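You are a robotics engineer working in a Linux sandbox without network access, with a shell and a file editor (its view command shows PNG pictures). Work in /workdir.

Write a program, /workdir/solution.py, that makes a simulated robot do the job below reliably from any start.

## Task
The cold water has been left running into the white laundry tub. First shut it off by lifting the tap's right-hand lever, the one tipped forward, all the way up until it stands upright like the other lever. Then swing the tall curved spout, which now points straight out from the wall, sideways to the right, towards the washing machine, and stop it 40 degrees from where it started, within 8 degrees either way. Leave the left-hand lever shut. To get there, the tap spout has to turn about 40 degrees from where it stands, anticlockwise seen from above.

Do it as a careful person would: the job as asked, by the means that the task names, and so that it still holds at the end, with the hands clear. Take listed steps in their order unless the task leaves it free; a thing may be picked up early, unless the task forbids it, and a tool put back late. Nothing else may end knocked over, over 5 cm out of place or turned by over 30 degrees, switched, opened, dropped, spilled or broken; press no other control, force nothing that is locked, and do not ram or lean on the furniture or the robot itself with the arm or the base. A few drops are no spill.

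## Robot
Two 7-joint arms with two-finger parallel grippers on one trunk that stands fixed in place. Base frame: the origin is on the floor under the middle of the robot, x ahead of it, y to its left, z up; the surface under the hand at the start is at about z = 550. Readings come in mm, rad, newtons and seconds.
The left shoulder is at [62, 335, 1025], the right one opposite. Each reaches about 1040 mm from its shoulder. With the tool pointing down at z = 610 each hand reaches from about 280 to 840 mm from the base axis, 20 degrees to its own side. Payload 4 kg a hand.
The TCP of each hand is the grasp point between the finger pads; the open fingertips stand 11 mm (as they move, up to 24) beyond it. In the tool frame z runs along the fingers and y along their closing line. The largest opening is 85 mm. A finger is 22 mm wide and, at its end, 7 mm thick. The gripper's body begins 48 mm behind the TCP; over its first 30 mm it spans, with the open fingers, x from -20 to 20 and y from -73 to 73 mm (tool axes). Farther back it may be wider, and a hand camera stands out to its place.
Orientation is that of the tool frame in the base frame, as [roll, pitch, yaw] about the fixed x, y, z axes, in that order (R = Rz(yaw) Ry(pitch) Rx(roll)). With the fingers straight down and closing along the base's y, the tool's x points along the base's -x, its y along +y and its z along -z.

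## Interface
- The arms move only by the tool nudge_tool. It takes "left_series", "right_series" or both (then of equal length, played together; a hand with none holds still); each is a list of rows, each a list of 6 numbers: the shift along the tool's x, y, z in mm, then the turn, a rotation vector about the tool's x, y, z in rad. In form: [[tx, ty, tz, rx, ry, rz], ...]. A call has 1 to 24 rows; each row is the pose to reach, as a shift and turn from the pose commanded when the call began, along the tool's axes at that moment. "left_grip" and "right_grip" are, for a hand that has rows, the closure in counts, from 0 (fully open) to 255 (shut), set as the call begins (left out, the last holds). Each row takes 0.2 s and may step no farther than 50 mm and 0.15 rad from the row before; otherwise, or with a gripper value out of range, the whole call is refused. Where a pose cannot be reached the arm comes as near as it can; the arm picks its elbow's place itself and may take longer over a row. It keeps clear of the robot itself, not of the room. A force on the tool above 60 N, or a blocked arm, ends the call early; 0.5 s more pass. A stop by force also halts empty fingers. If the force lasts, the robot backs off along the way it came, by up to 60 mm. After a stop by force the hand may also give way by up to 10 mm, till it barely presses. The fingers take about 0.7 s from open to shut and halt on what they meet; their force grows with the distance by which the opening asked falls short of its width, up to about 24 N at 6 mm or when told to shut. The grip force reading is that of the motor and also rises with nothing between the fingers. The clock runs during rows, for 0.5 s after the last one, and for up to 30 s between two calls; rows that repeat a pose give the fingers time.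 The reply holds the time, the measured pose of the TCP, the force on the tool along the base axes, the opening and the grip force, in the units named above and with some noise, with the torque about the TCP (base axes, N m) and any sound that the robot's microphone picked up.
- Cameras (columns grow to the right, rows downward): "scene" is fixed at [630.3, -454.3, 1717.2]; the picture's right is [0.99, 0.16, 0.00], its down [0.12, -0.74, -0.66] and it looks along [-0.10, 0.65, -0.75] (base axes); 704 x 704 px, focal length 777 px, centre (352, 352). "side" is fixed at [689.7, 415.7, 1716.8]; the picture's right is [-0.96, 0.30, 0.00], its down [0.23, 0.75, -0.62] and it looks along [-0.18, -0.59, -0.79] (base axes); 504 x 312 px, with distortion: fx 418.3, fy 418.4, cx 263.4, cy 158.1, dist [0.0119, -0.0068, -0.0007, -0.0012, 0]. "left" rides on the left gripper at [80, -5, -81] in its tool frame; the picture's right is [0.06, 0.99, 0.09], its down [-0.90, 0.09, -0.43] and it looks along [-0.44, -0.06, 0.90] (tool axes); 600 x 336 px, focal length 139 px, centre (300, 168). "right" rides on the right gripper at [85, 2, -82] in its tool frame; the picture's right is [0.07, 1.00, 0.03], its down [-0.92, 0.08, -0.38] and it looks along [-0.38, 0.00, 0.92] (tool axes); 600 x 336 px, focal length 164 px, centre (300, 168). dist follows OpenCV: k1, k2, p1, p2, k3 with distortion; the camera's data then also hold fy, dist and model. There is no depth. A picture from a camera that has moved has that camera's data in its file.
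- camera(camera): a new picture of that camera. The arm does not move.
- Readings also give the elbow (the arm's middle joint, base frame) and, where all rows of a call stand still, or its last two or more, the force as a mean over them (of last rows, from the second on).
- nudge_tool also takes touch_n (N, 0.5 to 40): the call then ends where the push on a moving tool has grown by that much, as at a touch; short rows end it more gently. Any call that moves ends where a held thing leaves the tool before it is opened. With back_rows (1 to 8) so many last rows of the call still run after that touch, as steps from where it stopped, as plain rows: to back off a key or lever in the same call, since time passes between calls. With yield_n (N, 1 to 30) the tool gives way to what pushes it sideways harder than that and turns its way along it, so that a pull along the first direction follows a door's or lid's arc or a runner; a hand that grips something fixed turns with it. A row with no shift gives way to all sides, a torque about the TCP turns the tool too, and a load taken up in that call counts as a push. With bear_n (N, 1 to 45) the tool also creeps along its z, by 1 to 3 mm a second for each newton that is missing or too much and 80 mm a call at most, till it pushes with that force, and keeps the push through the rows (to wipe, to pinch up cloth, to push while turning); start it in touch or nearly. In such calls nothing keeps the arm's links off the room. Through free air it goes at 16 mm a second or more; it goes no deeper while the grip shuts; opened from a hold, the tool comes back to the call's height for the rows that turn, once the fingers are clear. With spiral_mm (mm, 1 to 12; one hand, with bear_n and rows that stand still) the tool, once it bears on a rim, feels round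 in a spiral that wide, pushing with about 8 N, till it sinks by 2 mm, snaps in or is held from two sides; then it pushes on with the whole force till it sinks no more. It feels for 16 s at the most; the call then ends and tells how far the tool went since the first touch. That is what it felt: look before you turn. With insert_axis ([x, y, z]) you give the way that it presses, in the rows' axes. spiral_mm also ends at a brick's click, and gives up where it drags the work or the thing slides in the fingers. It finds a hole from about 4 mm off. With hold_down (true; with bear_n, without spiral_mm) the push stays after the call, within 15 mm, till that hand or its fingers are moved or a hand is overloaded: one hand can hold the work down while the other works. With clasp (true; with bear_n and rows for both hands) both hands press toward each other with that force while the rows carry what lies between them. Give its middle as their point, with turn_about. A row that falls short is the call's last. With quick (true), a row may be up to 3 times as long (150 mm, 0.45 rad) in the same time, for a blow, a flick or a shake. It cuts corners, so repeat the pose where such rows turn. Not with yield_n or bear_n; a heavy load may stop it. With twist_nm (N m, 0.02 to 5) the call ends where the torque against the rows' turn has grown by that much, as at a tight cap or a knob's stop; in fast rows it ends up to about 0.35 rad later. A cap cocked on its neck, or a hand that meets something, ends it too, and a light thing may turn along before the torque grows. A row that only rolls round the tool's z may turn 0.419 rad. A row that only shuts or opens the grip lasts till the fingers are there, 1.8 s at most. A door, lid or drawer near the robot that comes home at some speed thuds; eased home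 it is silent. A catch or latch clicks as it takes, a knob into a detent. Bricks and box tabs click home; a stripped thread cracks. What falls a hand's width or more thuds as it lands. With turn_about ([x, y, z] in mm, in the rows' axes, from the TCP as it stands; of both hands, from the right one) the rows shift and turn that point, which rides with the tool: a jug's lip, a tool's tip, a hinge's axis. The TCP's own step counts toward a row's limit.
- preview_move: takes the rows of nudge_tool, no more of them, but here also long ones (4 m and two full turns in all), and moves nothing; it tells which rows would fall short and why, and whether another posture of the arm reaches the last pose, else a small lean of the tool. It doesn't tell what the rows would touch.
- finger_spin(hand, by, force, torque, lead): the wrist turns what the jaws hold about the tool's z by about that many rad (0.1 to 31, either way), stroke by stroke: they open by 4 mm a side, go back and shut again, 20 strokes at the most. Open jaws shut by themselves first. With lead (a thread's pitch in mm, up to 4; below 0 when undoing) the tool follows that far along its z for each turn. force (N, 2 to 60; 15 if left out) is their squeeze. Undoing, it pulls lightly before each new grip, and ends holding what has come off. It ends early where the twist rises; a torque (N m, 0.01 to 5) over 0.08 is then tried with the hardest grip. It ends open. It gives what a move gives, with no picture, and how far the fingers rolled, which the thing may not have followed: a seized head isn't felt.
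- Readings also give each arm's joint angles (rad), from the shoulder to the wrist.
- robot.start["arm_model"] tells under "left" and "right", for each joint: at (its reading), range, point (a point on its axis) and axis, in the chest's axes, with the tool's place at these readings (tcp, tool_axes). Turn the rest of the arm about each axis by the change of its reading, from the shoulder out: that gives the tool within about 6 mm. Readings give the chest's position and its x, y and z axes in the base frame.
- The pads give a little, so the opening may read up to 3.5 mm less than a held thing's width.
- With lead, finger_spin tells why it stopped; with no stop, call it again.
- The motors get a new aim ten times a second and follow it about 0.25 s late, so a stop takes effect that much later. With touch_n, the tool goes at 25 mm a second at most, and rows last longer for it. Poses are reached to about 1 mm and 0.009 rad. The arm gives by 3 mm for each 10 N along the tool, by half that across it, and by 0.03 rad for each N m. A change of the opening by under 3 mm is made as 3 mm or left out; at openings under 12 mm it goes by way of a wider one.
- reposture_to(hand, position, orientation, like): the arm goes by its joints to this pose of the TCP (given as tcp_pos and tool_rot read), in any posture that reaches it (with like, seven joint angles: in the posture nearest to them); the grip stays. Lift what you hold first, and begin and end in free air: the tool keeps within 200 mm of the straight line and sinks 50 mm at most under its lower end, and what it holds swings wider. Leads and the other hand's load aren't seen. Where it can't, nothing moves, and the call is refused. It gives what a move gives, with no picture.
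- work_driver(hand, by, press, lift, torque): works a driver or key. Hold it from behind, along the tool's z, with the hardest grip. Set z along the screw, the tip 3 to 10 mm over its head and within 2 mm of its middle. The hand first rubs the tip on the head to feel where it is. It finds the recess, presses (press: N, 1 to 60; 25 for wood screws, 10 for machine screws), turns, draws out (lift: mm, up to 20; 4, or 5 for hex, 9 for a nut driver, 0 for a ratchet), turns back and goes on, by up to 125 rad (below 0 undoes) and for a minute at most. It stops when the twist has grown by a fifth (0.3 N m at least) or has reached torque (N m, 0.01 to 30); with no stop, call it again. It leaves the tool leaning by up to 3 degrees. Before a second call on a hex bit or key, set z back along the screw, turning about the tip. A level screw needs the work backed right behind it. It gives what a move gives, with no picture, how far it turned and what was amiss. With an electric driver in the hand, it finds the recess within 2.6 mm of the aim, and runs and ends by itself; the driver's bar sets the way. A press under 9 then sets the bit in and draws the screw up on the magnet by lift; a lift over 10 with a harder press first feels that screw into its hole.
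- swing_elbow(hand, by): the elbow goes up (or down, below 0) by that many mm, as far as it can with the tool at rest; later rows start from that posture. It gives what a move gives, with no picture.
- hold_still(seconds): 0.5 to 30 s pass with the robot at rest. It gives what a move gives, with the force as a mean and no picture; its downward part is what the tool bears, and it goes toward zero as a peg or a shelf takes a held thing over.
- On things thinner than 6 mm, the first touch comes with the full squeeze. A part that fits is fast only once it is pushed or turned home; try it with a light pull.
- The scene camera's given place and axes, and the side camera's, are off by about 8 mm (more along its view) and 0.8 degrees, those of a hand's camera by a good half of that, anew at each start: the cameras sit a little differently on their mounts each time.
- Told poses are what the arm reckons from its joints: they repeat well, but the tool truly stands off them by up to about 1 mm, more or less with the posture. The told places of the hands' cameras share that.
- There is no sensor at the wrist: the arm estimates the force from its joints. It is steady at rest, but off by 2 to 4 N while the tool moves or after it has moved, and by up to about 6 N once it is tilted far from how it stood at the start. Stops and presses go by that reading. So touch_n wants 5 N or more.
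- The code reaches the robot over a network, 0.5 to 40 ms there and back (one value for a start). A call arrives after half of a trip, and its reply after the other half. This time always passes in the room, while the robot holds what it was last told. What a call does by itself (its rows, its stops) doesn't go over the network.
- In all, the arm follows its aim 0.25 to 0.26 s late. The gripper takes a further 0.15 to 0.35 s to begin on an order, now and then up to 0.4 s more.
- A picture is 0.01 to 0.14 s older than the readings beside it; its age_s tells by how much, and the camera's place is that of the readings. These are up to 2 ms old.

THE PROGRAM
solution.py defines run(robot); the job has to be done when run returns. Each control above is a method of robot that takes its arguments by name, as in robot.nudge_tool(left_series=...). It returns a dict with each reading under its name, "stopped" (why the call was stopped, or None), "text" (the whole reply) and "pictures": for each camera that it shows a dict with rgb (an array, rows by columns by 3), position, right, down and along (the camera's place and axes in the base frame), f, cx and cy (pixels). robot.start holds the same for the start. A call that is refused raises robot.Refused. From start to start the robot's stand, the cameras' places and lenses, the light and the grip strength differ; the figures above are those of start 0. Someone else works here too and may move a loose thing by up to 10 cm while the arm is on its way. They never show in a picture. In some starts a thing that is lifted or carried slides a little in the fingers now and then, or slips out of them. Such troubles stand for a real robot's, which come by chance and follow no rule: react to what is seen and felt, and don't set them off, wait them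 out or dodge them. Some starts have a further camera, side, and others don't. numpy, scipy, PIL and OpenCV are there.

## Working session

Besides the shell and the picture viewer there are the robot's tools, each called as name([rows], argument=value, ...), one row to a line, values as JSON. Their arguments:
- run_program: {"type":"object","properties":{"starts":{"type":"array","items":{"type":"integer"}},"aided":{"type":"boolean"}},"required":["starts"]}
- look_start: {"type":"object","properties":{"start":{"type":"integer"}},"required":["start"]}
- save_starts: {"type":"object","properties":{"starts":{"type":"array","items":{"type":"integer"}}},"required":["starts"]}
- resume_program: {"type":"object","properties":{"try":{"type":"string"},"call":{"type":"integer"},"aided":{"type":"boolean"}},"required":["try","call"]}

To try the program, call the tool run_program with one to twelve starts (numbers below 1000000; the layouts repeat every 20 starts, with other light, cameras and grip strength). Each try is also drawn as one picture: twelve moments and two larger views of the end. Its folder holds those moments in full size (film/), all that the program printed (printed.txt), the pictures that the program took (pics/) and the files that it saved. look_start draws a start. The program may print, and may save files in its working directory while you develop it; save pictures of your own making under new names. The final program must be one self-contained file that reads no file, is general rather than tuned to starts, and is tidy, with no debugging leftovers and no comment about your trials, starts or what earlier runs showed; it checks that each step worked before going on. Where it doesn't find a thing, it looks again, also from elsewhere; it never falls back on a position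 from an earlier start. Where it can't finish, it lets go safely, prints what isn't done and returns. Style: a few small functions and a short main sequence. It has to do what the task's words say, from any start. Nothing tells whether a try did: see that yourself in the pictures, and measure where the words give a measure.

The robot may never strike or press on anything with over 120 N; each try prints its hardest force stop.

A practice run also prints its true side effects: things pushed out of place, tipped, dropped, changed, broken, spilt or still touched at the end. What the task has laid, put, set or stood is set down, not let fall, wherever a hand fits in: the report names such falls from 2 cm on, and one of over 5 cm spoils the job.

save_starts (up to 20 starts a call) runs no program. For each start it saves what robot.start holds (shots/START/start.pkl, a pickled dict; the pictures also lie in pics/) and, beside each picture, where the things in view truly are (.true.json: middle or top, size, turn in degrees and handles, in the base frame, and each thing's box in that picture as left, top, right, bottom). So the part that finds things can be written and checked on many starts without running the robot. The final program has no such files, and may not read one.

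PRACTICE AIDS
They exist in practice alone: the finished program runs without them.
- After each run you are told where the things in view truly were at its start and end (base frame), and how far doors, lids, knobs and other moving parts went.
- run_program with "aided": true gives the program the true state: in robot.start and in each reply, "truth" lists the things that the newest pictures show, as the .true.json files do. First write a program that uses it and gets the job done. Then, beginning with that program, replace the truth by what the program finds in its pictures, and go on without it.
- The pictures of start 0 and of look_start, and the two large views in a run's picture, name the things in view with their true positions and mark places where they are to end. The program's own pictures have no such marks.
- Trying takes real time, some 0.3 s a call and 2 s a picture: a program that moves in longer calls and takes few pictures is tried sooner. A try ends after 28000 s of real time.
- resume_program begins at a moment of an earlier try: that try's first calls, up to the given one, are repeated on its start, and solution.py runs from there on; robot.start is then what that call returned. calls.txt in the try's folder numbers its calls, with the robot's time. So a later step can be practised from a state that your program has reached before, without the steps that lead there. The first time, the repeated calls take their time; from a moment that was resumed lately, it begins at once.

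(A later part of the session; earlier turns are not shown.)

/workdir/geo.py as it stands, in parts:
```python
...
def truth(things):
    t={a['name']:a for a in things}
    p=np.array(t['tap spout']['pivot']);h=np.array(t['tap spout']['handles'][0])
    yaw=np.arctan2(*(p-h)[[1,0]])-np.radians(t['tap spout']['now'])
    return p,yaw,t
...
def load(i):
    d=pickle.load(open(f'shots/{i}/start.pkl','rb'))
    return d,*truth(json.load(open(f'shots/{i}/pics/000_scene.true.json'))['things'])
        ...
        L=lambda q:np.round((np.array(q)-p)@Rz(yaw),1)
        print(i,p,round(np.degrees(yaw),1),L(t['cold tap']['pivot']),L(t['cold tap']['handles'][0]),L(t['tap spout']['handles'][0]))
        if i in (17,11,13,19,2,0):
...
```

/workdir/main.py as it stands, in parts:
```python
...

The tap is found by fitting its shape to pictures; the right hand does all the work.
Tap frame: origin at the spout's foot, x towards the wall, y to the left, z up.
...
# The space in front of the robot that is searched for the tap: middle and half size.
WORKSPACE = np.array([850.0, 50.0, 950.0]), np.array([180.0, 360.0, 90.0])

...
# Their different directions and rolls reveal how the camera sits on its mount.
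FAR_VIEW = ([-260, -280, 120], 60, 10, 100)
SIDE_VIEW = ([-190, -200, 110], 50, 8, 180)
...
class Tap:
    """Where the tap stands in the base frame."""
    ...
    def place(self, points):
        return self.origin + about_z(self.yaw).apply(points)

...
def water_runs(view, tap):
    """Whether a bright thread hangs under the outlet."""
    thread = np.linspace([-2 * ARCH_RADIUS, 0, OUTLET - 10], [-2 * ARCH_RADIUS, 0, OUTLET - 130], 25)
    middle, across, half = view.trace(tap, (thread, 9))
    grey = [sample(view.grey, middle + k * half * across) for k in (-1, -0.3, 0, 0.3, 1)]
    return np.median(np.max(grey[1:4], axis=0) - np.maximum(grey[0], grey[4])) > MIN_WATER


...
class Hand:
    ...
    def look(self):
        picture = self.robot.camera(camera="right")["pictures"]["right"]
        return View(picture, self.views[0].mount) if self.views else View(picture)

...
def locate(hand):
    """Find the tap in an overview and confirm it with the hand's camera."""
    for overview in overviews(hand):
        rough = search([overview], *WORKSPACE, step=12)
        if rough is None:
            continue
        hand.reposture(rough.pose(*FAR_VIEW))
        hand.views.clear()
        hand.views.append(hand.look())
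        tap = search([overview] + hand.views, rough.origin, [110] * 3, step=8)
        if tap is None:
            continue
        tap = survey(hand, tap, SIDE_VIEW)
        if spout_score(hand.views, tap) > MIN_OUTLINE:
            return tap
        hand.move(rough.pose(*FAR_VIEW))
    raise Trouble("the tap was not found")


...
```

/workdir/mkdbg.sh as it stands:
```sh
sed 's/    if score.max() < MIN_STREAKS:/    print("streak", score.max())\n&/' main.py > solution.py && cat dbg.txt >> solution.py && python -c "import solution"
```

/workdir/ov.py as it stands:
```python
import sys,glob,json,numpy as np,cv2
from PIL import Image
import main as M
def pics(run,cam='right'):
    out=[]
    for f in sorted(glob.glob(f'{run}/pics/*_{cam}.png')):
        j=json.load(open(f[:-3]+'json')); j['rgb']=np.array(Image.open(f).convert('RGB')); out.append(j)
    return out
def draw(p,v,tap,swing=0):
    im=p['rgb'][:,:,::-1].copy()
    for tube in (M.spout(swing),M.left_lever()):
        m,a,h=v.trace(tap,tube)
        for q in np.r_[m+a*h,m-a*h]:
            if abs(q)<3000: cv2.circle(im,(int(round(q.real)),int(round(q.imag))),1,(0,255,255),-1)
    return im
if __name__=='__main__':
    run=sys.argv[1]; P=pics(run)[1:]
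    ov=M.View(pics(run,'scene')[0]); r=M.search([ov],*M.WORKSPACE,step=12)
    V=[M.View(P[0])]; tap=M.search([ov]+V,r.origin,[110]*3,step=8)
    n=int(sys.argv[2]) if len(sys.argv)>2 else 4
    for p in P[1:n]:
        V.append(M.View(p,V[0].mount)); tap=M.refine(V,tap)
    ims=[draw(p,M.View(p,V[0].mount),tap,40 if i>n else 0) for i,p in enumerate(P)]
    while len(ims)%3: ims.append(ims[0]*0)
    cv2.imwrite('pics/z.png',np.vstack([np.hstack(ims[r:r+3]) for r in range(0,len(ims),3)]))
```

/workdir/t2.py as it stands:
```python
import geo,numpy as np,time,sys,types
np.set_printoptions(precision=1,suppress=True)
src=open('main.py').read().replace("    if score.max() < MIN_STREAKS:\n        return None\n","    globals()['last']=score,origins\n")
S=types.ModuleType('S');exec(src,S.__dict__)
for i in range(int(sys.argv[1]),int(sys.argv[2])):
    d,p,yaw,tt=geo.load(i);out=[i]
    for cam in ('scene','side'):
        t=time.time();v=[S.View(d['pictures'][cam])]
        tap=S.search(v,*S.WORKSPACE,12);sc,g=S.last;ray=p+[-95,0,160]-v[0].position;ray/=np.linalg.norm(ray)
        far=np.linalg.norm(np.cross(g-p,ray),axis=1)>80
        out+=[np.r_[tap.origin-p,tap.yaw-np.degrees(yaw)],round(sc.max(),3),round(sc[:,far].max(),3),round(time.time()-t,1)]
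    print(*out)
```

save_starts(starts=[1040,1041,1042,1043,1044,1045,1046,1047,1048,1049,1050,1051,1052,1053,1054,1055,1056,1057,1058,1059])

```text
shots/1040: start.pkl, pics/000_scene.true.json, pics/000_right.true.json, pics/000_left.true.json, pics/000_side.true.json
shots/1041: start.pkl, pics/000_scene.true.json, pics/000_right.true.json, pics/000_left.true.json, pics/000_side.true.json
shots/1042: start.pkl, pics/000_scene.true.json, pics/000_right.true.json, pics/000_left.true.json, pics/000_side.true.json
shots/1043: start.pkl, pics/000_scene.true.json, pics/000_right.true.json, pics/000_left.true.json, pics/000_side.true.json
shots/1044: start.pkl, pics/000_scene.true.json, pics/000_right.true.json, pics/000_left.true.json, pics/000_side.true.json
shots/1045: start.pkl, pics/000_scene.true.json, pics/000_right.true.json, pics/000_left.true.json, pics/000_side.true.json
shots/1046: start.pkl, pics/000_scene.true.json, pics/000_right.true.json, pics/000_left.true.json, pics/000_side.true.json
shots/1047: start.pkl, pics/000_scene.true.json, pics/000_right.true.json, pics/000_left.true.json, pics/000_side.true.json
shots/1048: start.pkl, pics/000_scene.true.json, pics/000_right.true.json, pics/000_left.true.json, pics/000_side.true.json
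shots/1049: start.pkl, pics/000_scene.true.json, pics/000_right.true.json, pics/000_left.true.json, pics/000_side.true.json
shots/1050: start.pkl, pics/000_scene.true.json, pics/000_right.true.json, pics/000_left.true.json, pics/000_side.true.json
shots/1051: start.pkl, pics/000_scene.true.json, pics/000_right.true.json, pics/000_left.true.json, pics/000_side.true.json
shots/1052: start.pkl, pics/000_scene.true.json, pics/000_right.true.json, pics/000_left.true.json, pics/000_side.true.json
shots/1053: start.pkl, pics/000_scene.true.json, pics/000_right.true.json, pics/000_left.true.json, pics/000_side.true.json
shots/1054: start.pkl, pics/000_scene.true.json, pics/000_right.true.json, pics/000_left.true.json, pics/000_side.true.json
shots/1055: start.pkl, pics/000_scene.true.json, pics/000_right.true.json, pics/000_left.true.json, pics/000_side.true.json
shots/1056: start.pkl, pics/000_scene.true.json, pics/000_right.true.json, pics/000_left.true.json, pics/000_side.true.json
shots/1057: start.pkl, pics/000_scene.true.json, pics/000_right.true.json, pics/000_left.true.json, pics/000_side.true.json
shots/1058: start.pkl, pics/000_scene.true.json, pics/000_right.true.json, pics/000_left.true.json, pics/000_side.true.json
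shots/1059: start.pkl, pics/000_scene.true.json, pics/000_right.true.json, pics/000_left.true.json, pics/000_side.true.json
```

save_starts(starts=[1060,1061,1062,1063,1064,1065,1066,1067,1068,1069,1070,1071,1072,1073,1074,1075,1076,1077,1078,1079])

```text
shots/1060: start.pkl, pics/000_scene.true.json, pics/000_right.true.json, pics/000_left.true.json, pics/000_side.true.json
shots/1061: start.pkl, pics/000_scene.true.json, pics/000_right.true.json, pics/000_left.true.json, pics/000_side.true.json
shots/1062: start.pkl, pics/000_scene.true.json, pics/000_right.true.json, pics/000_left.true.json, pics/000_side.true.json
shots/1063: start.pkl, pics/000_scene.true.json, pics/000_right.true.json, pics/000_left.true.json, pics/000_side.true.json
shots/1064: start.pkl, pics/000_scene.true.json, pics/000_right.true.json, pics/000_left.true.json, pics/000_side.true.json
shots/1065: start.pkl, pics/000_scene.true.json, pics/000_right.true.json, pics/000_left.true.json, pics/000_side.true.json
shots/1066: start.pkl, pics/000_scene.true.json, pics/000_right.true.json, pics/000_left.true.json, pics/000_side.true.json
shots/1067: start.pkl, pics/000_scene.true.json, pics/000_right.true.json, pics/000_left.true.json, pics/000_side.true.json
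shots/1068: start.pkl, pics/000_scene.true.json, pics/000_right.true.json, pics/000_left.true.json, pics/000_side.true.json
shots/1069: start.pkl, pics/000_scene.true.json, pics/000_right.true.json, pics/000_left.true.json, pics/000_side.true.json
shots/1070: start.pkl, pics/000_scene.true.json, pics/000_right.true.json, pics/000_left.true.json, pics/000_side.true.json
shots/1071: start.pkl, pics/000_scene.true.json, pics/000_right.true.json, pics/000_left.true.json, pics/000_side.true.json
shots/1072: start.pkl, pics/000_scene.true.json, pics/000_right.true.json, pics/000_left.true.json, pics/000_side.true.json
shots/1073: start.pkl, pics/000_scene.true.json, pics/000_right.true.json, pics/000_left.true.json, pics/000_side.true.json
shots/1074: start.pkl, pics/000_scene.true.json, pics/000_right.true.json, pics/000_left.true.json, pics/000_side.true.json
shots/1075: start.pkl, pics/000_scene.true.json, pics/000_right.true.json, pics/000_left.true.json, pics/000_side.true.json
shots/1076: start.pkl, pics/000_scene.true.json, pics/000_right.true.json, pics/000_left.true.json, pics/000_side.true.json
shots/1077: start.pkl, pics/000_scene.true.json, pics/000_right.true.json, pics/000_left.true.json, pics/000_side.true.json
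shots/1078: start.pkl, pics/000_scene.true.json, pics/000_right.true.json, pics/000_left.true.json, pics/000_side.true.json
shots/1079: start.pkl, pics/000_scene.true.json, pics/000_right.true.json, pics/000_left.true.json, pics/000_side.true.json
```

```bash
cd /workdir && nproc; for s in 44 45 48 51 52 56; do echo == $s; grep -v follow runs/008_start$s/printed.txt | sed 's/np.float64//g' | grep -v '^ *$' | head -7;  grep -o 'el=.*' runs/008_start$s/printed.txt | awk '{printf "%s ",$3}'; echo; done; for k in 0 1 2 3; do python t2.py $((1000+20*k)) $((1020+20*k)) > /tmp/t2_$k.txt & done; wait; cat /tmp/t2_?.txt
```

```text
2
== 44
streak 0.1854669911786855
[search] -> Tap([922. -22. 932.], 0.00)  (1.5s) 
streak 0.17388002856074553
[search] -> Tap([900.  12. 958.], 0.00)  (1.6s) 
[refine] -> Tap([893.5   5.1 948.2], -4.87)  (0.2s) mount [-0.34 -1.99 -1.56  0.18  0.07 -0.07] scores [(0.57), (0.55)] caps [True, True]
[refine] -> Tap([889.6   1.1 949.5], -4.47)  (0.4s) mount [-2.24  0.75 -6.69  0.36  0.27 -0.09] scores [(0.56), (0.55), (0.16)] caps [True, True, True]
[refine] -> Tap([889.7   2.  949.4], -4.58)  (0.5s) mount [-3.69  0.63 -6.34  0.39  0.41 -0.09] scores [(0.56), (0.54), (0.16), (0.51)] caps [True, True, True, True]
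1354.0] 1326.1] 1268.1] 1278.1] 1261.1] 1290.0] 1288.0] 1364.0] 1379.0] 1356.9] 1266.7] 1271.9] 1324.0] 
== 45
streak 0.18343954882597185
[search] -> Tap([ 898. -142.  896.], 6.00)  (1.1s) 
streak 0.17142703129747466
[search] -> Tap([844. -76. 946.], -6.00)  (1.6s) 
[refine] -> Tap([834.9 -82.1 951.6], -7.16)  (0.3s) mount [0.42 1.91 0.78 0.15 0.46 0.42] scores [(0.52), (0.5)] caps [True, True]
[refine] -> Tap([834.2 -82.1 952. ], -7.10)  (0.3s) mount [-1.91  0.48  0.44  0.04  0.77  0.48] scores [(0.52), (0.5), (0.16)] caps [True, True, True]
[refine] -> Tap([834.7 -81.5 951.6], -7.35)  (0.6s) mount [-2.02 -0.15  0.45 -0.11  0.74  0.43] scores [(0.52), (0.48), (0.16), (0.51)] caps [True, True, True, True]
1370.0] 1373.2] 1262.2] 1281.9] 1273.8] 1315.1] 1312.9] 1375.9] 1390.0] 1372.9] 1295.0] 1296.9] 1336.9] 
== 48
streak 0.19779875399888652
[search] -> Tap([886. 194. 932.], 0.00)  (1.2s) 
streak 0.18082706782754804
[search] -> Tap([880. 172. 950.], 6.00)  (1.5s) 
[refine] -> Tap([865.4 145.3 955.4], 4.00)  (0.3s) mount [ 4.67  0.47  0.55 -0.1   0.01  0.19] scores [(0.57), (0.51)] caps [True, True]
[refine] -> Tap([869.3 151.7 953.7], 4.45)  (0.4s) mount [ 5.6   1.19  7.9   0.31 -0.17  0.1 ] scores [(0.57), (0.5), (0.16)] caps [True, True, True]
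[refine] -> Tap([869.3 151.6 954.9], 4.07)  (0.6s) mount [ 5.17 -1.2   6.52  0.01 -0.05  0.08] scores [(0.57), (0.5), (0.16), (0.49)] caps [True, True, True, True]
1340.0] 1321.0] 1244.8] 1266.2] 1243.0] 1266.1] 1261.9] 1353.0] 1366.9] 1342.9] 1239.1] 1248.0] 1306.2] 
== 51
streak 0.17980183387170431
[search] -> Tap([862. 158. 908.], 6.00)  (1.3s) 
streak 0.17960667638701533
[search] -> Tap([848. 184. 934.], 6.00)  (1.7s) 
[refine] -> Tap([839.7 187.1 940.2], 5.17)  (0.3s) mount [ 2.82 -4.15 -1.81  0.01 -0.02  0.13] scores [(0.65), (0.56)] caps [True, True]
[refine] -> Tap([837.8 184.9 940.9], 5.34)  (0.3s) mount [ 1.82 -2.8  -4.67  0.13  0.11  0.13] scores [(0.65), (0.55), (0.21)] caps [True, True, True]
[refine] -> Tap([837.8 185.5 941.4], 5.06)  (0.4s) mount [ 0.37 -3.61 -4.8   0.07  0.29  0.12] scores [(0.64), (0.55), (0.21), (0.52)] caps [True, True, True, True]
1344.8] 1300.1] 1254.0] 1260.1] 1238.2] 1264.1] 1260.1] 1354.1] 1364.0] 1339.0] 1249.8] 1259.1] 1316.0] 
== 52
streak 0.1889376548449834
[search] -> Tap([910. 110. 932.], 12.00)  (1.2s) 
streak 0.1727752856785782
[search] -> Tap([880. 136. 958.], 12.00)  (1.6s) 
[refine] -> Tap([879.  125.2 959.3], 5.93)  (0.3s) mount [-3.84  1.61  0.09 -0.19 -0.3   0.56] scores [(0.56), (0.54)] caps [True, True]
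[refine] -> Tap([879.4 126.5 958.7], 6.21)  (0.4s) mount [-3.93  2.21  1.52 -0.06 -0.31  0.51] scores [(0.56), (0.54), (0.17)] caps [True, True, True]
[refine] -> Tap([879.6 127.8 957.8], 6.09)  (0.7s) mount [-4.71  3.43  2.44  0.1  -0.3   0.44] scores [(0.56), (0.53), (0.16), (0.5)] caps [True, True, True, True]
1320.8] 1323.0] 1249.9] 1273.1] 1248.9] 1268.1] 1263.9] 1343.0] 1371.0] 1346.1] 1215.1] 1218.0] 1285.2] 
== 56
streak 0.19769935761651852
[search] -> Tap([910. 194. 908.], -6.00)  (1.2s) 
streak 0.16686256761116983
[search] -> Tap([888. 132. 958.], 0.00)  (1.6s) 
[refine] -> Tap([885.7 141.2 947.3], 6.29)  (0.3s) mount [ 6.73 -1.2  -2.55 -0.08 -0.47 -0.28] scores [(0.55), (0.59)] caps [True, True]
[refine] -> Tap([885.  140.5 947.4], 6.25)  (0.4s) mount [ 5.39 -1.73 -3.21 -0.18 -0.31 -0.22] scores [(0.55), (0.58), (0.16)] caps [True, True, True]
[refine] -> Tap([884.9 140.3 947.6], 6.07)  (0.5s) mount [ 6.19 -1.9  -3.94 -0.26 -0.42 -0.32] scores [(0.55), (0.58), (0.17), (0.52)] caps [True, True, True, True]
1361.0] 1311.0] 1234.1] 1260.9] 1234.1] 1255.1] 1251.1] 1336.0] 1361.0] 1336.9] 1205.0] 1213.0] 1276.9] 
1000 [ 25.   31.  -30.   -4.2] 0.196 0.126 3.9 [  1.    7.  -18.    1.8] 0.175 0.14 2.0
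1001 [12. 13. -2.  0.] 0.195 0.146 3.0 [ 24.  13. -38.  -6.] 0.167 0.128 2.0
1002 [  3.  -29.  -48.    3.6] 0.179 0.133 3.0 [ 15.   55.  -72.   -2.4] 0.18 0.146 2.0
1003 [ 59.  -36.  -76.    6.6] 0.182 0.094 3.5 [ 23.   48.  -28.    0.6] 0.193 0.131 2.1
1004 [ 21.  -60.  -54.    5.1] 0.2 0.12 3.5 [21.  24.  -6.  -0.9] 0.191 0.119 2.2
1005 [ 64.   22.  -31.   -5.1] 0.19 0.113 3.8 [  88.  -122.   -79.     6.9] 0.2 0.122 2.2
1006 [ 31.   63.  -48.   -1.2] 0.195 0.132 3.2 [ 19.  -21.  -36.   -1.2] 0.186 0.127 2.0
1007 [ 69.  -48.  -40.    0.9] 0.182 0.121 3.3 [117.   96.  -64.    0.9] 0.194 0.143 2.1
1008 [ -7.   40.  -72.  -10.2] 0.199 0.145 3.2 [ 41.  -44.  -48.   -4.2] 0.19 0.116 2.2
1009 [ 19.  -59.  -56.   11.1] 0.196 0.116 3.5 [ 79.  109.  -92.  -12.9] 0.177 0.141 2.4
1010 [  8.   -5.  -26.    3.3] 0.193 0.148 3.1 [ 20.   19.  -38.   -2.7] 0.183 0.12 2.1
1011 [ 11.  -39.  -33.    7.5] 0.2 0.125 3.4 [ 23.   57.  -45.   -4.5] 0.194 0.109 2.3
1012 [ 18.   31.  -26.  -11.4] 0.197 0.127 3.3 [ 18.  -29.  -14.   -5.4] 0.18 0.143 2.3
1013 [ 48.   34.  -37.   -4.8] 0.198 0.129 3.9 [ 96.  -98.  -97.    7.2] 0.189 0.117 2.5
1014 [-10.   14.  -38.   -3.6] 0.195 0.142 3.1 [-10.  -10.  -14.   -3.6] 0.177 0.161 2.2
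1015 [ 27.   -1.  -32.    2.7] 0.184 0.1 4.0 [ 27.   35.  -32.   -3.3] 0.193 0.11 2.4
1016 [ 27.   55.  -50.  -11.7] 0.2 0.123 3.3 [-153.  -365.    34.    -5.7] 0.173 0.173 2.2
1017 [ 18.  -18.  -22.    0.6] 0.191 0.107 3.3 [  6.   -6.  -10.  -11.4] 0.186 0.153 2.2
1018 [ 65.   58.  -20.   -3.6] 0.2 0.123 2.9 [ 65.  -38.  -56.    8.4] 0.195 0.115 2.4
1019 [ 38.  -63.  -52.    2.4] 0.195 0.129 4.1 [ 110.    81.  -100.    -9.6] 0.193 0.141 2.5
1020 [ 13.   19.  -30.   -4.2] 0.199 0.138 3.4 [ 13.   -5.  -18.    1.8] 0.189 0.103 2.1
1021 [ 12. -23. -26.   6.] 0.196 0.111 3.9 [132. 133. -86.  -6.] 0.198 0.142 2.3
1022 [  3.   31.  -36.   -2.7] 0.199 0.099 3.7 [ 15.  -17.  -36.    3.3] 0.161 0.137 2.0
1023 [ 11.   48.  -40.  -11.4] 0.198 0.138 3.2 [ 23.  -48.  -40.    0.6] 0.192 0.101 2.3
1024 [ 57.   48.  -66.   -6.9] 0.199 0.106 3.8 [ 9.   0.  -6.  -0.9] 0.175 0.169 2.1
1025 [ 16.  -14.  -31.    6.9] 0.183 0.089 3.0 [ 4.  -2.  17.  -5.1] 0.178 0.122 2.4
1026 [  7.  -33.  -60.   -1.2] 0.197 0.131 3.3 [ 31.   39.  -60.   -7.2] 0.174 0.153 2.5
1027 [ -3.   12.  -52.   -5.1] 0.198 0.14 3.0 [ 33.  -48.  -76.    0.9] 0.184 0.116 1.9
1028 [  5.   28.  -48.   -4.2] 0.197 0.123 3.3 [  5.   -8.  -12.    1.8] 0.175 0.153 1.9
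1029 [  7.   25.  -68.   -6.9] 0.194 0.118 3.3 [  91.  -119.   -80.     5.1] 0.187 0.127 2.4
1030 [ 32.  -53.  -50.    3.3] 0.193 0.117 3.4 [ 68.   55.  -38.   -2.7] 0.193 0.113 2.5
1031 [11.   9.  -9.   1.5] 0.189 0.132 3.1 [ 23.   69.  -45.  -10.5] 0.2 0.113 1.8
1032 [102.  -89.  -74.    6.6] 0.183 0.113 3.6 [  6.   19.  -14.    0.6] 0.199 0.121 1.9
1033 [ 12.   22.  -37.  -10.8] 0.195 0.122 3.0 [ 36.  -50.  -49.    1.2] 0.191 0.121 2.5
1034 [ 62.  -34.  -50.    8.4] 0.183 0.106 3.4 [ 2.   2.  -2.   2.4] 0.194 0.136 2.3
1035 [ -9.   23.  -56.   -9.3] 0.198 0.141 3.1 [  3.  -13.  -32.    2.7] 0.173 0.167 2.4
1036 [ 39.   43.  -62.   -5.7] 0.195 0.126 3.8 [ 39.  -41.  -74.    0.3] 0.186 0.151 2.1
1037 [ 54.  -54.  -58.   12.6] 0.189 0.11 3.6 [ 54.   54.  -70.   -5.4] 0.182 0.138 2.2
1038 [ 29.  -14.  -44.    2.4] 0.18 0.115 3.3 [ 17.   46.  -32.    2.4] 0.2 0.128 2.4
1039 [ 14.  -27.  -28.    2.4] 0.2 0.116 3.8 [ 74.   69.  -76.   -3.6] 0.195 0.131 2.4
1040 [ 13.   31.  -42.  -10.2] 0.196 0.129 3.4 [ 1.   7.  -6.   1.8] 0.191 0.109 2.2
1041 [ 12. -23. -38.   0.] 0.181 0.115 3.6 [ 12.   1. -14.  -6.] 0.178 0.13 2.1
1042 [ 27.   31.  -24.   -2.4] 0.196 0.118 3.2 [111.  -89.  -72.    3.6] 0.188 0.117 2.3
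1043 [ 11.  -24.  -52.    0.6] 0.195 0.129 2.7 [ -1.   24.  -40.    0.6] 0.194 0.164 2.0
1044 [ 21.  -24.  -42.   -0.9] 0.187 0.099 3.4 [ 21.   48.  -42.   -0.9] 0.189 0.132 2.3
1045 [ 28.   10.  -43.   -5.1] 0.193 0.114 3.9 [ 64.  -62.  -79.    0.9] 0.196 0.119 2.3
1046 [ 19.   39.  -60.   -1.2] 0.197 0.112 3.2 [ 31.   -9.  -48.   -1.2] 0.165 0.121 2.2
1047 [ 21.  -24.  -40.    6.9] 0.197 0.105 2.7 [ 33.   48.  -52.   -5.1] 0.183 0.14 2.5
1048 [  5.   41.  -48.    2.1] 0.198 0.117 3.6 [ 65.  -43.  -84.    2.1] 0.183 0.123 2.4
1049 [ 31.  -47.  -80.   11.1] 0.193 0.121 3.7 [ 19.   37.  -32.   -0.9] 0.188 0.14 2.3
1050 [  8.  -29.  -50.    9.3] 0.199 0.117 3.4 [ 20.   31.  -26.   -2.7] 0.194 0.124 2.4
1051 [ 11.  -27.  -45.    7.5] 0.186 0.136 3.3 [ 35.  105.  -81.  -10.5] 0.199 0.114 2.2
1052 [-6.  19.  -2.   0.6] 0.193 0.122 3.1 [  6.  -17.  -26.   -5.4] 0.199 0.135 2.1
1053 [ 48.  -38.  -61.    1.2] 0.19 0.121 3.1 [-204.  -146.    -1.    13.2] 0.168 0.168 2.1
1054 [ 14.   14.  -26.   -3.6] 0.197 0.124 3.3 [ 50.  -46.  -38.    2.4] 0.195 0.127 2.3
1055 [ 39.  -13.  -32.    2.7] 0.181 0.108 3.3 [ 27.   47.  -32.   -3.3] 0.196 0.127 2.4
1056 [ 15.   31.  -26.    0.3] 0.2 0.124 3.4 [ 3.  19.  22.  -5.7] 0.189 0.16 2.1
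1057 [102.   54.  -46.   -5.4] 0.197 0.157 2.9 [ 66.  -90.  -82.    6.6] 0.188 0.115 2.3
1058 [ 17.   34.  -32.   -9.6] 0.195 0.132 3.2 [ 5.  -2.  -8.  -3.6] 0.19 0.112 2.3
1059 [  2.    9.  -16.   -3.6] 0.199 0.126 4.3 [ 62.  -63.  -64.    2.4] 0.195 0.117 2.3
1060 [ 25.   19.  -30.   -4.2] 0.187 0.111 3.7 [13.  -5.  -6.  -4.2] 0.189 0.145 2.0
1061 [ 24. -35. -62.   6.] 0.196 0.123 3.7 [24. 13. -2.  0.] 0.194 0.129 2.5
1062 [  3.   -5.  -12.   -2.7] 0.198 0.121 3.3 [ 3.   7.   0.  -2.7] 0.187 0.115 2.1
1063 [  95.   -36.  -100.     6.6] 0.184 0.109 3.4 [ 23.   36.  -40.    0.6] 0.19 0.128 2.2
1064 [ 45.  -12.  -66.    5.1] 0.18 0.103 3.1 [  9.    0.  -30.   -6.9] 0.185 0.117 2.3
1065 [ 16.   10.  -31.   -5.1] 0.195 0.11 3.9 [ 16.  -38.  -31.    6.9] 0.198 0.091 2.3
1066 [ 19.  -21.  -48.    4.8] 0.193 0.119 3.3 [  7.   15.  -24.   -1.2] 0.183 0.139 2.2
1067 [ -3.    1.  -40.   -4.8] 0.196 0.123 3.7 [ 57.   61.  -52.   -4.8] 0.186 0.093 2.4
1068 [ 65.  -19.  -48.    8.1] 0.187 0.121 3.5 [ 17.   41.  -24.    2.1] 0.193 0.137 2.4
1069 [ 67.   25.  -44.   -6.9] 0.195 0.102 4.1 [ 67.  -83.  -68.   -0.9] 0.199 0.116 2.3
1070 [ 20.   19.  -38.   -2.7] 0.2 0.147 3.3 [  8.  -17.  -38.    3.3] 0.193 0.118 2.2
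1071 [ 71.  -63.  -45.    1.5] 0.197 0.121 3.4 [ 59.   69.  -57.   -4.5] 0.198 0.116 2.2
1072 [ 66.   67.  -98.   -5.4] 0.194 0.093 3.3 [  6.  -41.  -62.    0.6] 0.177 0.171 2.4
1073 [ 36.   10.  -37.   -4.8] 0.198 0.123 3.8 [ 24.  -14.  -37.    1.2] 0.178 0.102 2.2
1074 [ 26.   62.  -74.   -9.6] 0.199 0.143 3.3 [  2.  -22.  -14.   -3.6] 0.174 0.164 2.3
1075 [ 27.   -1.  -44.    8.7] 0.184 0.11 3.4 [ 87.   83.  -80.   -9.3] 0.196 0.136 2.1
1076 [  3.   31.  -50.    0.3] 0.197 0.15 3.2 [ 39.  -29.  -50.    0.3] 0.187 0.112 2.1
1077 [ 18.  -18.  -58.    0.6] 0.187 0.09 3.2 [ -6.   -6.    2.  -11.4] 0.181 0.123 2.2
1078 [ 53.   34.  -80.   -9.6] 0.195 0.124 3.8 [ 29.  -38.  -68.    2.4] 0.172 0.156 2.6
1079 [ 86.   57.  -76.   -9.6] 0.196 0.121 3.1 [ 26.  -39.  -28.    2.4] 0.194 0.152 1.2
```

```bash
cd /workdir && python - <<'EOF'
s=open('main.py').read()
s=s.replace("np.array([180.0, 360.0, 90.0])","np.array([180.0, 360.0, 60.0])")
s=s.replace("FAR_VIEW = ([-260, -280, 120], 60, 10, 100)","FAR_VIEW = ([-260, -280, 135], 60, 10, 100)")
s=s.replace("rough.origin, [110] * 3, step=8)","rough.origin, [140, 140, 100], step=8)")
open('main.py','w').write(s)
import geo,glob,numpy as np
vals=set()
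for d in glob.glob('shots/*'):
    i=int(d.split('/')[1]); st,p,y,t=geo.load(i)
    vals.add((t['cold tap']['now'],t['tap spout']['now'],t.get('hot tap',{}).get('now'),'side' in st['pictures'],tuple(sorted(k for k,v in st['pictures'].items() if 'dist' in v))))
print(vals)
EOF
sh mkdbg.sh; cat > fault.txt <<'EOF'

# ---- injected errors
_overviews = overviews
def overviews(hand):
    for name in ("scene", "side"):
        pic = hand.robot.start["pictures"].get(name)
        if pic: pic["rgb"] = np.full_like(pic["rgb"], 100)
    yield from _overviews(hand)
_lift, _n = lift_lever, [0, 0]
def lift_lever(hand, tap, force):
    _n[0] += 1
    if _n[0] == 1:
        _lift(hand, Tap(*tap.place([-22, 0, 0]), tap.yaw), force)
        print("water after the short push:", water_runs(hand.look(), tap))
        return False
    return _lift(hand, tap, force)
_carry = carry_spout
def carry_spout(hand, tap, swing):
    global SWING
    _n[1] += 1
    SWING = {1: 20, 2: 53}.get(_n[1], 40)
    _carry(hand, tap, swing)
    SWING = 40
EOF
cat fault.txt >> solution.py
```

```text
{(70.0, 0.0, None, True, ('side',))}
```

run_program(starts=[5,11,16,0], aided=true)

```text
start 5: the program ran to its end; ended at 115 s after 53 calls; force stops 0; side effects: none; picture: runs/013_start5/film.png
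truly, at the start (base frame, mm): cold tap middle [807.0, -141.0, 918.0], turned to 70.0 degrees (shut 0.0, open 85.0); tap spout middle [756.0, -71.0, 1131.0], turned to 0.0 degrees (shut 0.0, open 60.0)
truly, at the end (base frame, mm): cold tap middle [826.0, -144.0, 931.0], turned to -0.0 degrees (shut 0.0, open 85.0); tap spout middle [769.0, -124.0, 1131.0], turned to 40.8 degrees (shut 0.0, open 60.0); laundry tablet middle [637.0, -462.0, 866.0], turned -91.0 degrees; washer hot valve middle [753.0, -564.0, 1089.0], turned to 90.0 degrees (shut 0.0, open 90.0); laundry tablet middle [636.0, -510.0, 866.0], turned -82.0 degrees; laundry tablet tray middle [636.0, -510.0, 861.0], turned -91.0 degrees; laundry tablet middle [636.0, -558.0, 866.0], turned -73.0 degrees; washer cold valve middle [741.0, -663.0, 1089.0], turned to 90.0 degrees (shut 0.0, open 90.0); hot tap middle [841.0, -17.0, 931.0], turned to 0.0 degrees (shut 0.0, open 85.0); painters rag middle [453.0, -687.0, 854.0], its own corners [[333.0, -572.0, 854.0], [336.0, -808.0, 854.0], [575.0, -803.0, 854.0], [570.0, -568.0, 854.0]], 100% lying open
truly, parts that move: cold tap turns from 0 (shut) to 85 (open) degrees: 70 at the start, -0 to 70 on the way, -0 at the end; tap spout turns from 0 (shut) to 60 (open) degrees: 0 at the start, 0 to 53.7 on the way, 40.8 at the end; washer hot valve turns from 0 (shut) to 90 (open) degrees: 90 at the start, 90 to 90 on the way, 90 at the end; washer cold valve turns from 0 (shut) to 90 (open) degrees: 90 at the start, 90 to 90 on the way, 90 at the end; washing machine soap drawer slides from 0 (shut) to 200 (open) mm: 0 at the start, 0 to 0 on the way, 0 at the end; hot tap turns from 0 (shut) to 85 (open) degrees: 0 at the start, 0 to 0 on the way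, 0 at the end
follow t=115.2 {} stop=None err=[ 0.5 -0.7  0. ] F=[-0.5, 6.4, 1.2] w=85.1 q=[-0.41, 0.745, 0.316, 1.669, 1.62, -1.784, -0.719] el=[320.1, -450.0, 1333.1]
[read_swing] -> 40  (0.1s) each [(40, np.float64(0.55)), (40, np.float64(0.54))]
Done: the water is off and the spout has turned by 40 degrees.

start 11: the program ran to its end; ended at 121 s after 53 calls; force stops 0; side effects: none; picture: runs/013_start11/film.png
truly, at the start (base frame, mm): cold tap middle [824.0, 120.0, 908.0], turned to 70.0 degrees (shut 0.0, open 85.0); tap spout middle [761.0, 179.0, 1121.0], turned to 0.0 degrees (shut 0.0, open 60.0)
truly, at the end (base frame, mm): cold tap middle [844.0, 121.0, 921.0], turned to -0.0 degrees (shut 0.0, open 85.0); tap spout middle [784.0, 129.0, 1121.0], turned to 40.9 degrees (shut 0.0, open 60.0); laundry tablet middle [721.0, -228.0, 855.0], turned -80.0 degrees; washer hot valve middle [855.0, -305.0, 1079.0], turned to 90.0 degrees (shut 0.0, open 90.0); laundry tablet middle [730.0, -275.0, 855.0], turned -71.0 degrees; laundry tablet tray middle [730.0, -275.0, 850.0], turned -80.0 degrees; laundry tablet middle [739.0, -322.0, 855.0], turned -62.0 degrees; washer cold valve middle [863.0, -405.0, 1079.0], turned to 90.0 degrees (shut 0.0, open 90.0); hot tap middle [834.0, 248.0, 921.0], turned to 0.0 degrees (shut 0.0, open 85.0); painters rag middle [586.0, -485.0, 843.0], its own corners [[445.0, -395.0, 843.0], [495.0, -626.0, 843.0], [728.0, -575.0, 843.0], [677.0, -345.0, 843.0]], 100% lying open
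truly, parts that move: cold tap turns from 0 (shut) to 85 (open) degrees: 70 at the start, -0 to 70 on the way, -0 at the end; tap spout turns from 0 (shut) to 60 (open) degrees: 0 at the start, -0.4 to 53.2 on the way, 40.9 at the end; washer hot valve turns from 0 (shut) to 90 (open) degrees: 90 at the start, 90 to 90 on the way, 90 at the end; washer cold valve turns from 0 (shut) to 90 (open) degrees: 90 at the start, 90 to 90 on the way, 90 at the end; washing machine soap drawer slides from 0 (shut) to 200 (open) mm: 0 at the start, 0 to 0 on the way, 0 at the end; washing machine program dial turns from 0 (shut) to 315 (open) degrees: 0 at the start, 0 to 0 on the way, 0 at the end; hot tap turns from 0 (shut) to 85 (open) degrees: 0 at the start, 0 to 0 on the way, 0 at the end
llow t=121.2 {} stop=None err=[-0.9  0.5 -0.4] F=[0.7, 0.3, -0.3] w=84.8 q=[-0.405, 0.86, -0.443, 1.524, 1.775, -1.168, -0.829] el=[349.1, -459.9, 1301.1]
[read_swing] -> 41  (0.2s) each [(41, np.float64(0.59)), (41, np.float64(0.59))]
Done: the water is off and the spout has turned by 41 degrees.

start 16: the program ran to its end; ended at 35 s after 12 calls; force stops 0; side effects: none; picture: runs/013_start16/film.png
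truly, at the start (base frame, mm): cold tap middle [871.0, 74.0, 913.0], turned to 70.0 degrees (shut 0.0, open 85.0); tap spout middle [806.0, 131.0, 1126.0], turned to 0.0 degrees (shut 0.0, open 60.0)
truly, at the end (base frame, mm): cold tap middle [871.0, 74.0, 913.0], turned to 70.0 degrees (shut 0.0, open 85.0); tap spout middle [806.0, 131.0, 1126.0], turned to 0.0 degrees (shut 0.0, open 60.0); laundry tablet middle [777.0, -276.0, 861.0], turned -78.0 degrees; laundry tablet middle [787.0, -323.0, 861.0], turned -69.0 degrees; laundry tablet tray middle [787.0, -323.0, 856.0], turned -78.0 degrees; washer hot valve middle [913.0, -350.0, 1085.0], turned to 90.0 degrees (shut 0.0, open 90.0); laundry tablet middle [797.0, -370.0, 861.0], turned -60.0 degrees; hot tap middle [877.0, 203.0, 927.0], turned to 0.0 degrees (shut 0.0, open 85.0); washer cold valve middle [923.0, -450.0, 1085.0], turned to 90.0 degrees (shut 0.0, open 90.0)
truly, parts that move: cold tap turns from 0 (shut) to 85 (open) degrees: 70 at the start, 70 to 70 on the way, 70 at the end; tap spout turns from 0 (shut) to 60 (open) degrees: 0 at the start, 0 to 0 on the way, 0 at the end; washing machine soap drawer slides from 0 (shut) to 200 (open) mm: 0 at the start, 0 to 0 on the way, 0 at the end; washer hot valve turns from 0 (shut) to 90 (open) degrees: 90 at the start, 90 to 90 on the way, 90 at the end; washer cold valve turns from 0 (shut) to 90 (open) degrees: 90 at the start, 90 to 90 on the way, 90 at the end; washing machine program dial turns from 0 (shut) to 315 (open) degrees: 0 at the start, 0 to 0 on the way, 0 at the end; hot tap turns from 0 (shut) to 85 (open) degrees: 0 at the start, 0 to 0 on the way, 0 at the end
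0.13743997219843637
[search] -> None  (2.4s) 
  follow t=35.4 {'touch_n': 20} stop=None err=[0.7 0.3 0.1] F=[2.8, -0.3, -0.4] w=0.0 q=[0.04, 0.761, 0.176, 1.684, 1.278, -1.244, 0.674] el=[351.1, -324.0, 1329.1]
Not done: shutting off the water and swinging the spout, because the tap was not found.

start 0: the program ran to its end; ended at 116 s after 53 calls; force stops 0; side effects: none; picture: runs/013_start0/film.png
truly, at the start (base frame, mm): cold tap middle [780.0, 4.0, 917.0], turned to 70.0 degrees (shut 0.0, open 85.0); tap spout middle [723.0, 69.0, 1130.0], turned to 0.0 degrees (shut 0.0, open 60.0)
truly, at the end (base frame, mm): cold tap middle [799.0, 3.0, 930.0], turned to -0.0 degrees (shut 0.0, open 85.0); tap spout middle [740.0, 18.0, 1130.0], turned to 40.4 degrees (shut 0.0, open 60.0); laundry tablet middle [639.0, -330.0, 864.0], turned -86.0 degrees; washer hot valve middle [763.0, -422.0, 1088.0], turned to 90.0 degrees (shut 0.0, open 90.0); laundry tablet middle [642.0, -378.0, 864.0], turned -77.0 degrees; laundry tablet tray middle [642.0, -378.0, 859.0], turned -86.0 degrees; laundry tablet middle [646.0, -426.0, 864.0], turned -68.0 degrees; washer cold valve middle [760.0, -522.0, 1088.0], turned to 90.0 degrees (shut 0.0, open 90.0); hot tap middle [803.0, 130.0, 930.0], turned to 0.0 degrees (shut 0.0, open 85.0); painters rag middle [476.0, -571.0, 852.0], its own corners [[346.0, -467.0, 852.0], [369.0, -701.0, 852.0], [607.0, -676.0, 852.0], [582.0, -442.0, 852.0]], 100% lying open
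truly, parts that move: cold tap turns from 0 (shut) to 85 (open) degrees: 70 at the start, -0 to 70 on the way, -0 at the end; tap spout turns from 0 (shut) to 60 (open) degrees: 0 at the start, -0.1 to 53.3 on the way, 40.4 at the end; washer hot valve turns from 0 (shut) to 90 (open) degrees: 90 at the start, 90 to 90 on the way, 90 at the end; washer cold valve turns from 0 (shut) to 90 (open) degrees: 90 at the start, 90 to 90 on the way, 90 at the end; washing machine soap drawer slides from 0 (shut) to 200 (open) mm: 0 at the start, 0 to 0 on the way, 0 at the end; hot tap turns from 0 (shut) to 85 (open) degrees: 0 at the start, 0 to 0 on the way, 0 at the end
ollow t=116.1 {} stop=None err=[ 0.4 -0.6 -0.7] F=[-5.1, 2.2, 6.2] w=85.0 q=[-0.445, 0.67, -0.106, 1.824, 1.649, -1.44, -0.656] el=[292.9, -447.1, 1355.1]
[read_swing] -> 40  (0.1s) each [(40, np.float64(0.54)), (40, np.float64(0.54))]
Done: the water is off and the spout has turned by 40 degrees.
```

```bash
cd /workdir && for s in 16 5 11 0; do echo == $s; grep -v follow runs/013_start$s/printed.txt | sed 's/np.float64//g' | grep -v '^ *$' | cut -c1-190; done; python - <<'EOF'
import ov,numpy as np,cv2
ims=[p['rgb'][:,:,::-1] for p in ov.pics('runs/013_start16')]
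while len(ims)%3: ims.append(ims[0]*0)
cv2.imwrite('pics/z.png',np.vstack([np.hstack(ims[r:r+3]) for r in range(0,len(ims),3)]))
EOF
```

```text
== 16
streak 0.0
[search] -> None  (1.1s) 
streak 0.0
[search] -> None  (0.7s) 
streak 0.2
[search] -> Tap([1006.  278.  986.], -6.00)  (0.7s) 
streak 0.17659096455000095
[search] -> Tap([882. 154. 934.], 12.00)  (2.2s) 
[refine] -> Tap([859.3 161.3 929.2], 19.69)  (0.4s) mount [-14.14   2.53   7.46  -0.71  -1.29  -1.79] scores [(0.06), (0.38)] caps [True, True]
streak 0.2
[search] -> Tap([994. 230. 890.], 0.00)  (0.7s) 
streak 0.13743997219843637
[search] -> None  (2.4s) 
Not done: shutting off the water and swinging the spout, because the tap was not found.
== 5
streak 0.0
[search] -> None  (1.2s) 
streak 0.0
[search] -> None  (0.7s) 
streak 0.19628327468459358
[search] -> Tap([862. -46. 938.], -6.00)  (0.8s) 
streak 0.18692166693702097
[search] -> Tap([850. -58. 942.], -6.00)  (2.2s) 
[refine] -> Tap([833.  -81.8 949.9], -6.33)  (0.3s) mount [ 7.02  2.93  3.92 -0.2   0.12 -0.12] scores [(0.6), (0.4)] caps [True, True]
[refine] -> Tap([833.9 -80.9 949.5], -6.17)  (0.4s) mount [ 7.33  3.92  5.52 -0.01  0.1  -0.17] scores [(0.6), (0.4), (0.14)] caps [True, True, True]
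[refine] -> Tap([833.8 -80.3 950.4], -6.39)  (0.5s) mount [ 5.76  2.43  4.22 -0.15  0.3  -0.12] scores [(0.59), (0.39), (0.14), (0.46)] caps [True, True, True, True]
[lift_lever] -> False  (0.1s) 
[water_runs] -> False  (0.0s) 
water after the short push: False
[refine] -> Tap([833.8 -80.2 950.4], -6.39)  (0.6s) mount [ 5.57  2.72  4.12 -0.09  0.33 -0.15] scores [(0.59), (0.39), (0.14), (0.46), (0.13)] caps [True, True, True, True, True]
[refine] -> Tap([833.9 -80.1 950.3], -6.35)  (0.8s) mount [ 5.58  2.77  4.18 -0.09  0.32 -0.16] scores [(0.59), (0.38), (0.14), (0.45), (0.13), (0.47)] caps [True, True, True, True, True, Tr
[lift_lever] -> True  (0.0s) 
[water_runs] -> False  (0.0s) 
[read_swing] -> 20  (0.1s) each [(21, (0.45)), (20, (0.55))]
[read_swing] -> 53  (0.1s) each [(53, (0.43)), (53, (0.37))]
[read_swing] -> 40  (0.1s) each [(40, (0.55)), (40, (0.54))]
Done: the water is off and the spout has turned by 40 degrees.
== 11
streak 0.0
[search] -> None  (1.3s) 
streak 0.0
[search] -> None  (0.8s) 
streak 0.19941449842067877
[search] -> Tap([898. 278. 950.], 0.00)  (0.8s) 
streak 0.18574883524400332
[search] -> Tap([830. 194. 930.], 12.00)  (2.3s) 
[refine] -> Tap([837.3 181.5 940.4], 4.68)  (0.3s) mount [ 0.62  2.51  2.07 -0.23 -0.13  0.08] scores [(0.66), (0.58)] caps [True, True]
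[refine] -> Tap([839.4 185.1 940.1], 5.02)  (0.3s) mount [ 1.49  3.29  5.81  0.12 -0.16 -0.07] scores [(0.66), (0.58), (0.21)] caps [True, True, True]
[refine] -> Tap([839.6 185.2 940.6], 4.70)  (0.5s) mount [ 1.02  2.21  5.34 -0.03 -0.07 -0.04] scores [(0.65), (0.57), (0.21), (0.53)] caps [True, True, True, True]
[lift_lever] -> False  (0.0s) 
[water_runs] -> False  (0.0s) 
water after the short push: False
[refine] -> Tap([839.7 185.4 940.5], 4.78)  (0.6s) mount [ 0.74  2.18  5.4  -0.03 -0.02 -0.02] scores [(0.65), (0.57), (0.21), (0.53), (0.19)] caps [True, True, True, True, True]
[refine] -> Tap([839.7 185.5 940.5], 4.74)  (0.7s) mount [ 0.68  2.34  5.46 -0.   -0.   -0.08] scores [(0.65), (0.57), (0.21), (0.53), (0.19), (0.52)] caps [True, True, True, True, True, Tru
[lift_lever] -> True  (0.0s) 
[water_runs] -> False  (0.0s) 
[read_swing] -> 20  (0.1s) each [(20, (0.58)), (20, (0.6))]
[read_swing] -> 53  (0.2s) each [(53, (0.49)), (52, (0.36))]
[read_swing] -> 41  (0.2s) each [(41, (0.59)), (41, (0.59))]
Done: the water is off and the spout has turned by 41 degrees.
== 0
streak 0.0
[search] -> None  (1.1s) 
streak 0.0
[search] -> None  (0.7s) 
streak 0.19848602813516178
[search] -> Tap([874. 158. 962.], -12.00)  (0.8s) 
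streak 0.17766127578406102
[search] -> Tap([806.  74. 942.], 0.00)  (2.2s) 
[refine] -> Tap([797.8  64.  949.4], -1.82)  (0.3s) mount [-1.41  2.5   2.7   0.24 -0.2   0.16] scores [(0.54), (0.52)] caps [True, True]
[refine] -> Tap([800.7  67.4 948.9], -1.37)  (0.3s) mount [-0.73  3.43  6.64  0.65 -0.23  0.07] scores [(0.54), (0.52), (0.15)] caps [True, True, True]
[refine] -> Tap([800.7  67.5 949.7], -1.67)  (0.4s) mount [-1.14  2.01  5.82  0.47 -0.12  0.02] scores [(0.54), (0.51), (0.16), (0.51)] caps [True, True, True, True]
[lift_lever] -> False  (0.0s) 
[water_runs] -> False  (0.0s) 
water after the short push: False
[refine] -> Tap([800.9  67.6 949.6], -1.69)  (0.6s) mount [-1.41  1.75  6.    0.44 -0.06  0.03] scores [(0.54), (0.51), (0.16), (0.51), (0.15)] caps [True, True, True, True, True]
[refine] -> Tap([800.9  67.5 949.7], -1.70)  (0.7s) mount [-1.17  1.8   5.9   0.45 -0.1   0.02] scores [(0.54), (0.51), (0.16), (0.51), (0.15), (0.5)] caps [True, True, True, True, True, Tru
[lift_lever] -> True  (0.0s) 
[water_runs] -> False  (0.0s) 
[read_swing] -> 20  (0.2s) each [(20, (0.5)), (20, (0.55))]
[read_swing] -> 53  (0.2s) each [(53, (0.49)), (53, (0.35))]
[read_swing] -> 40  (0.1s) each [(40, (0.54)), (40, (0.54))]
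Done: the water is off and the spout has turned by 40 degrees.
```

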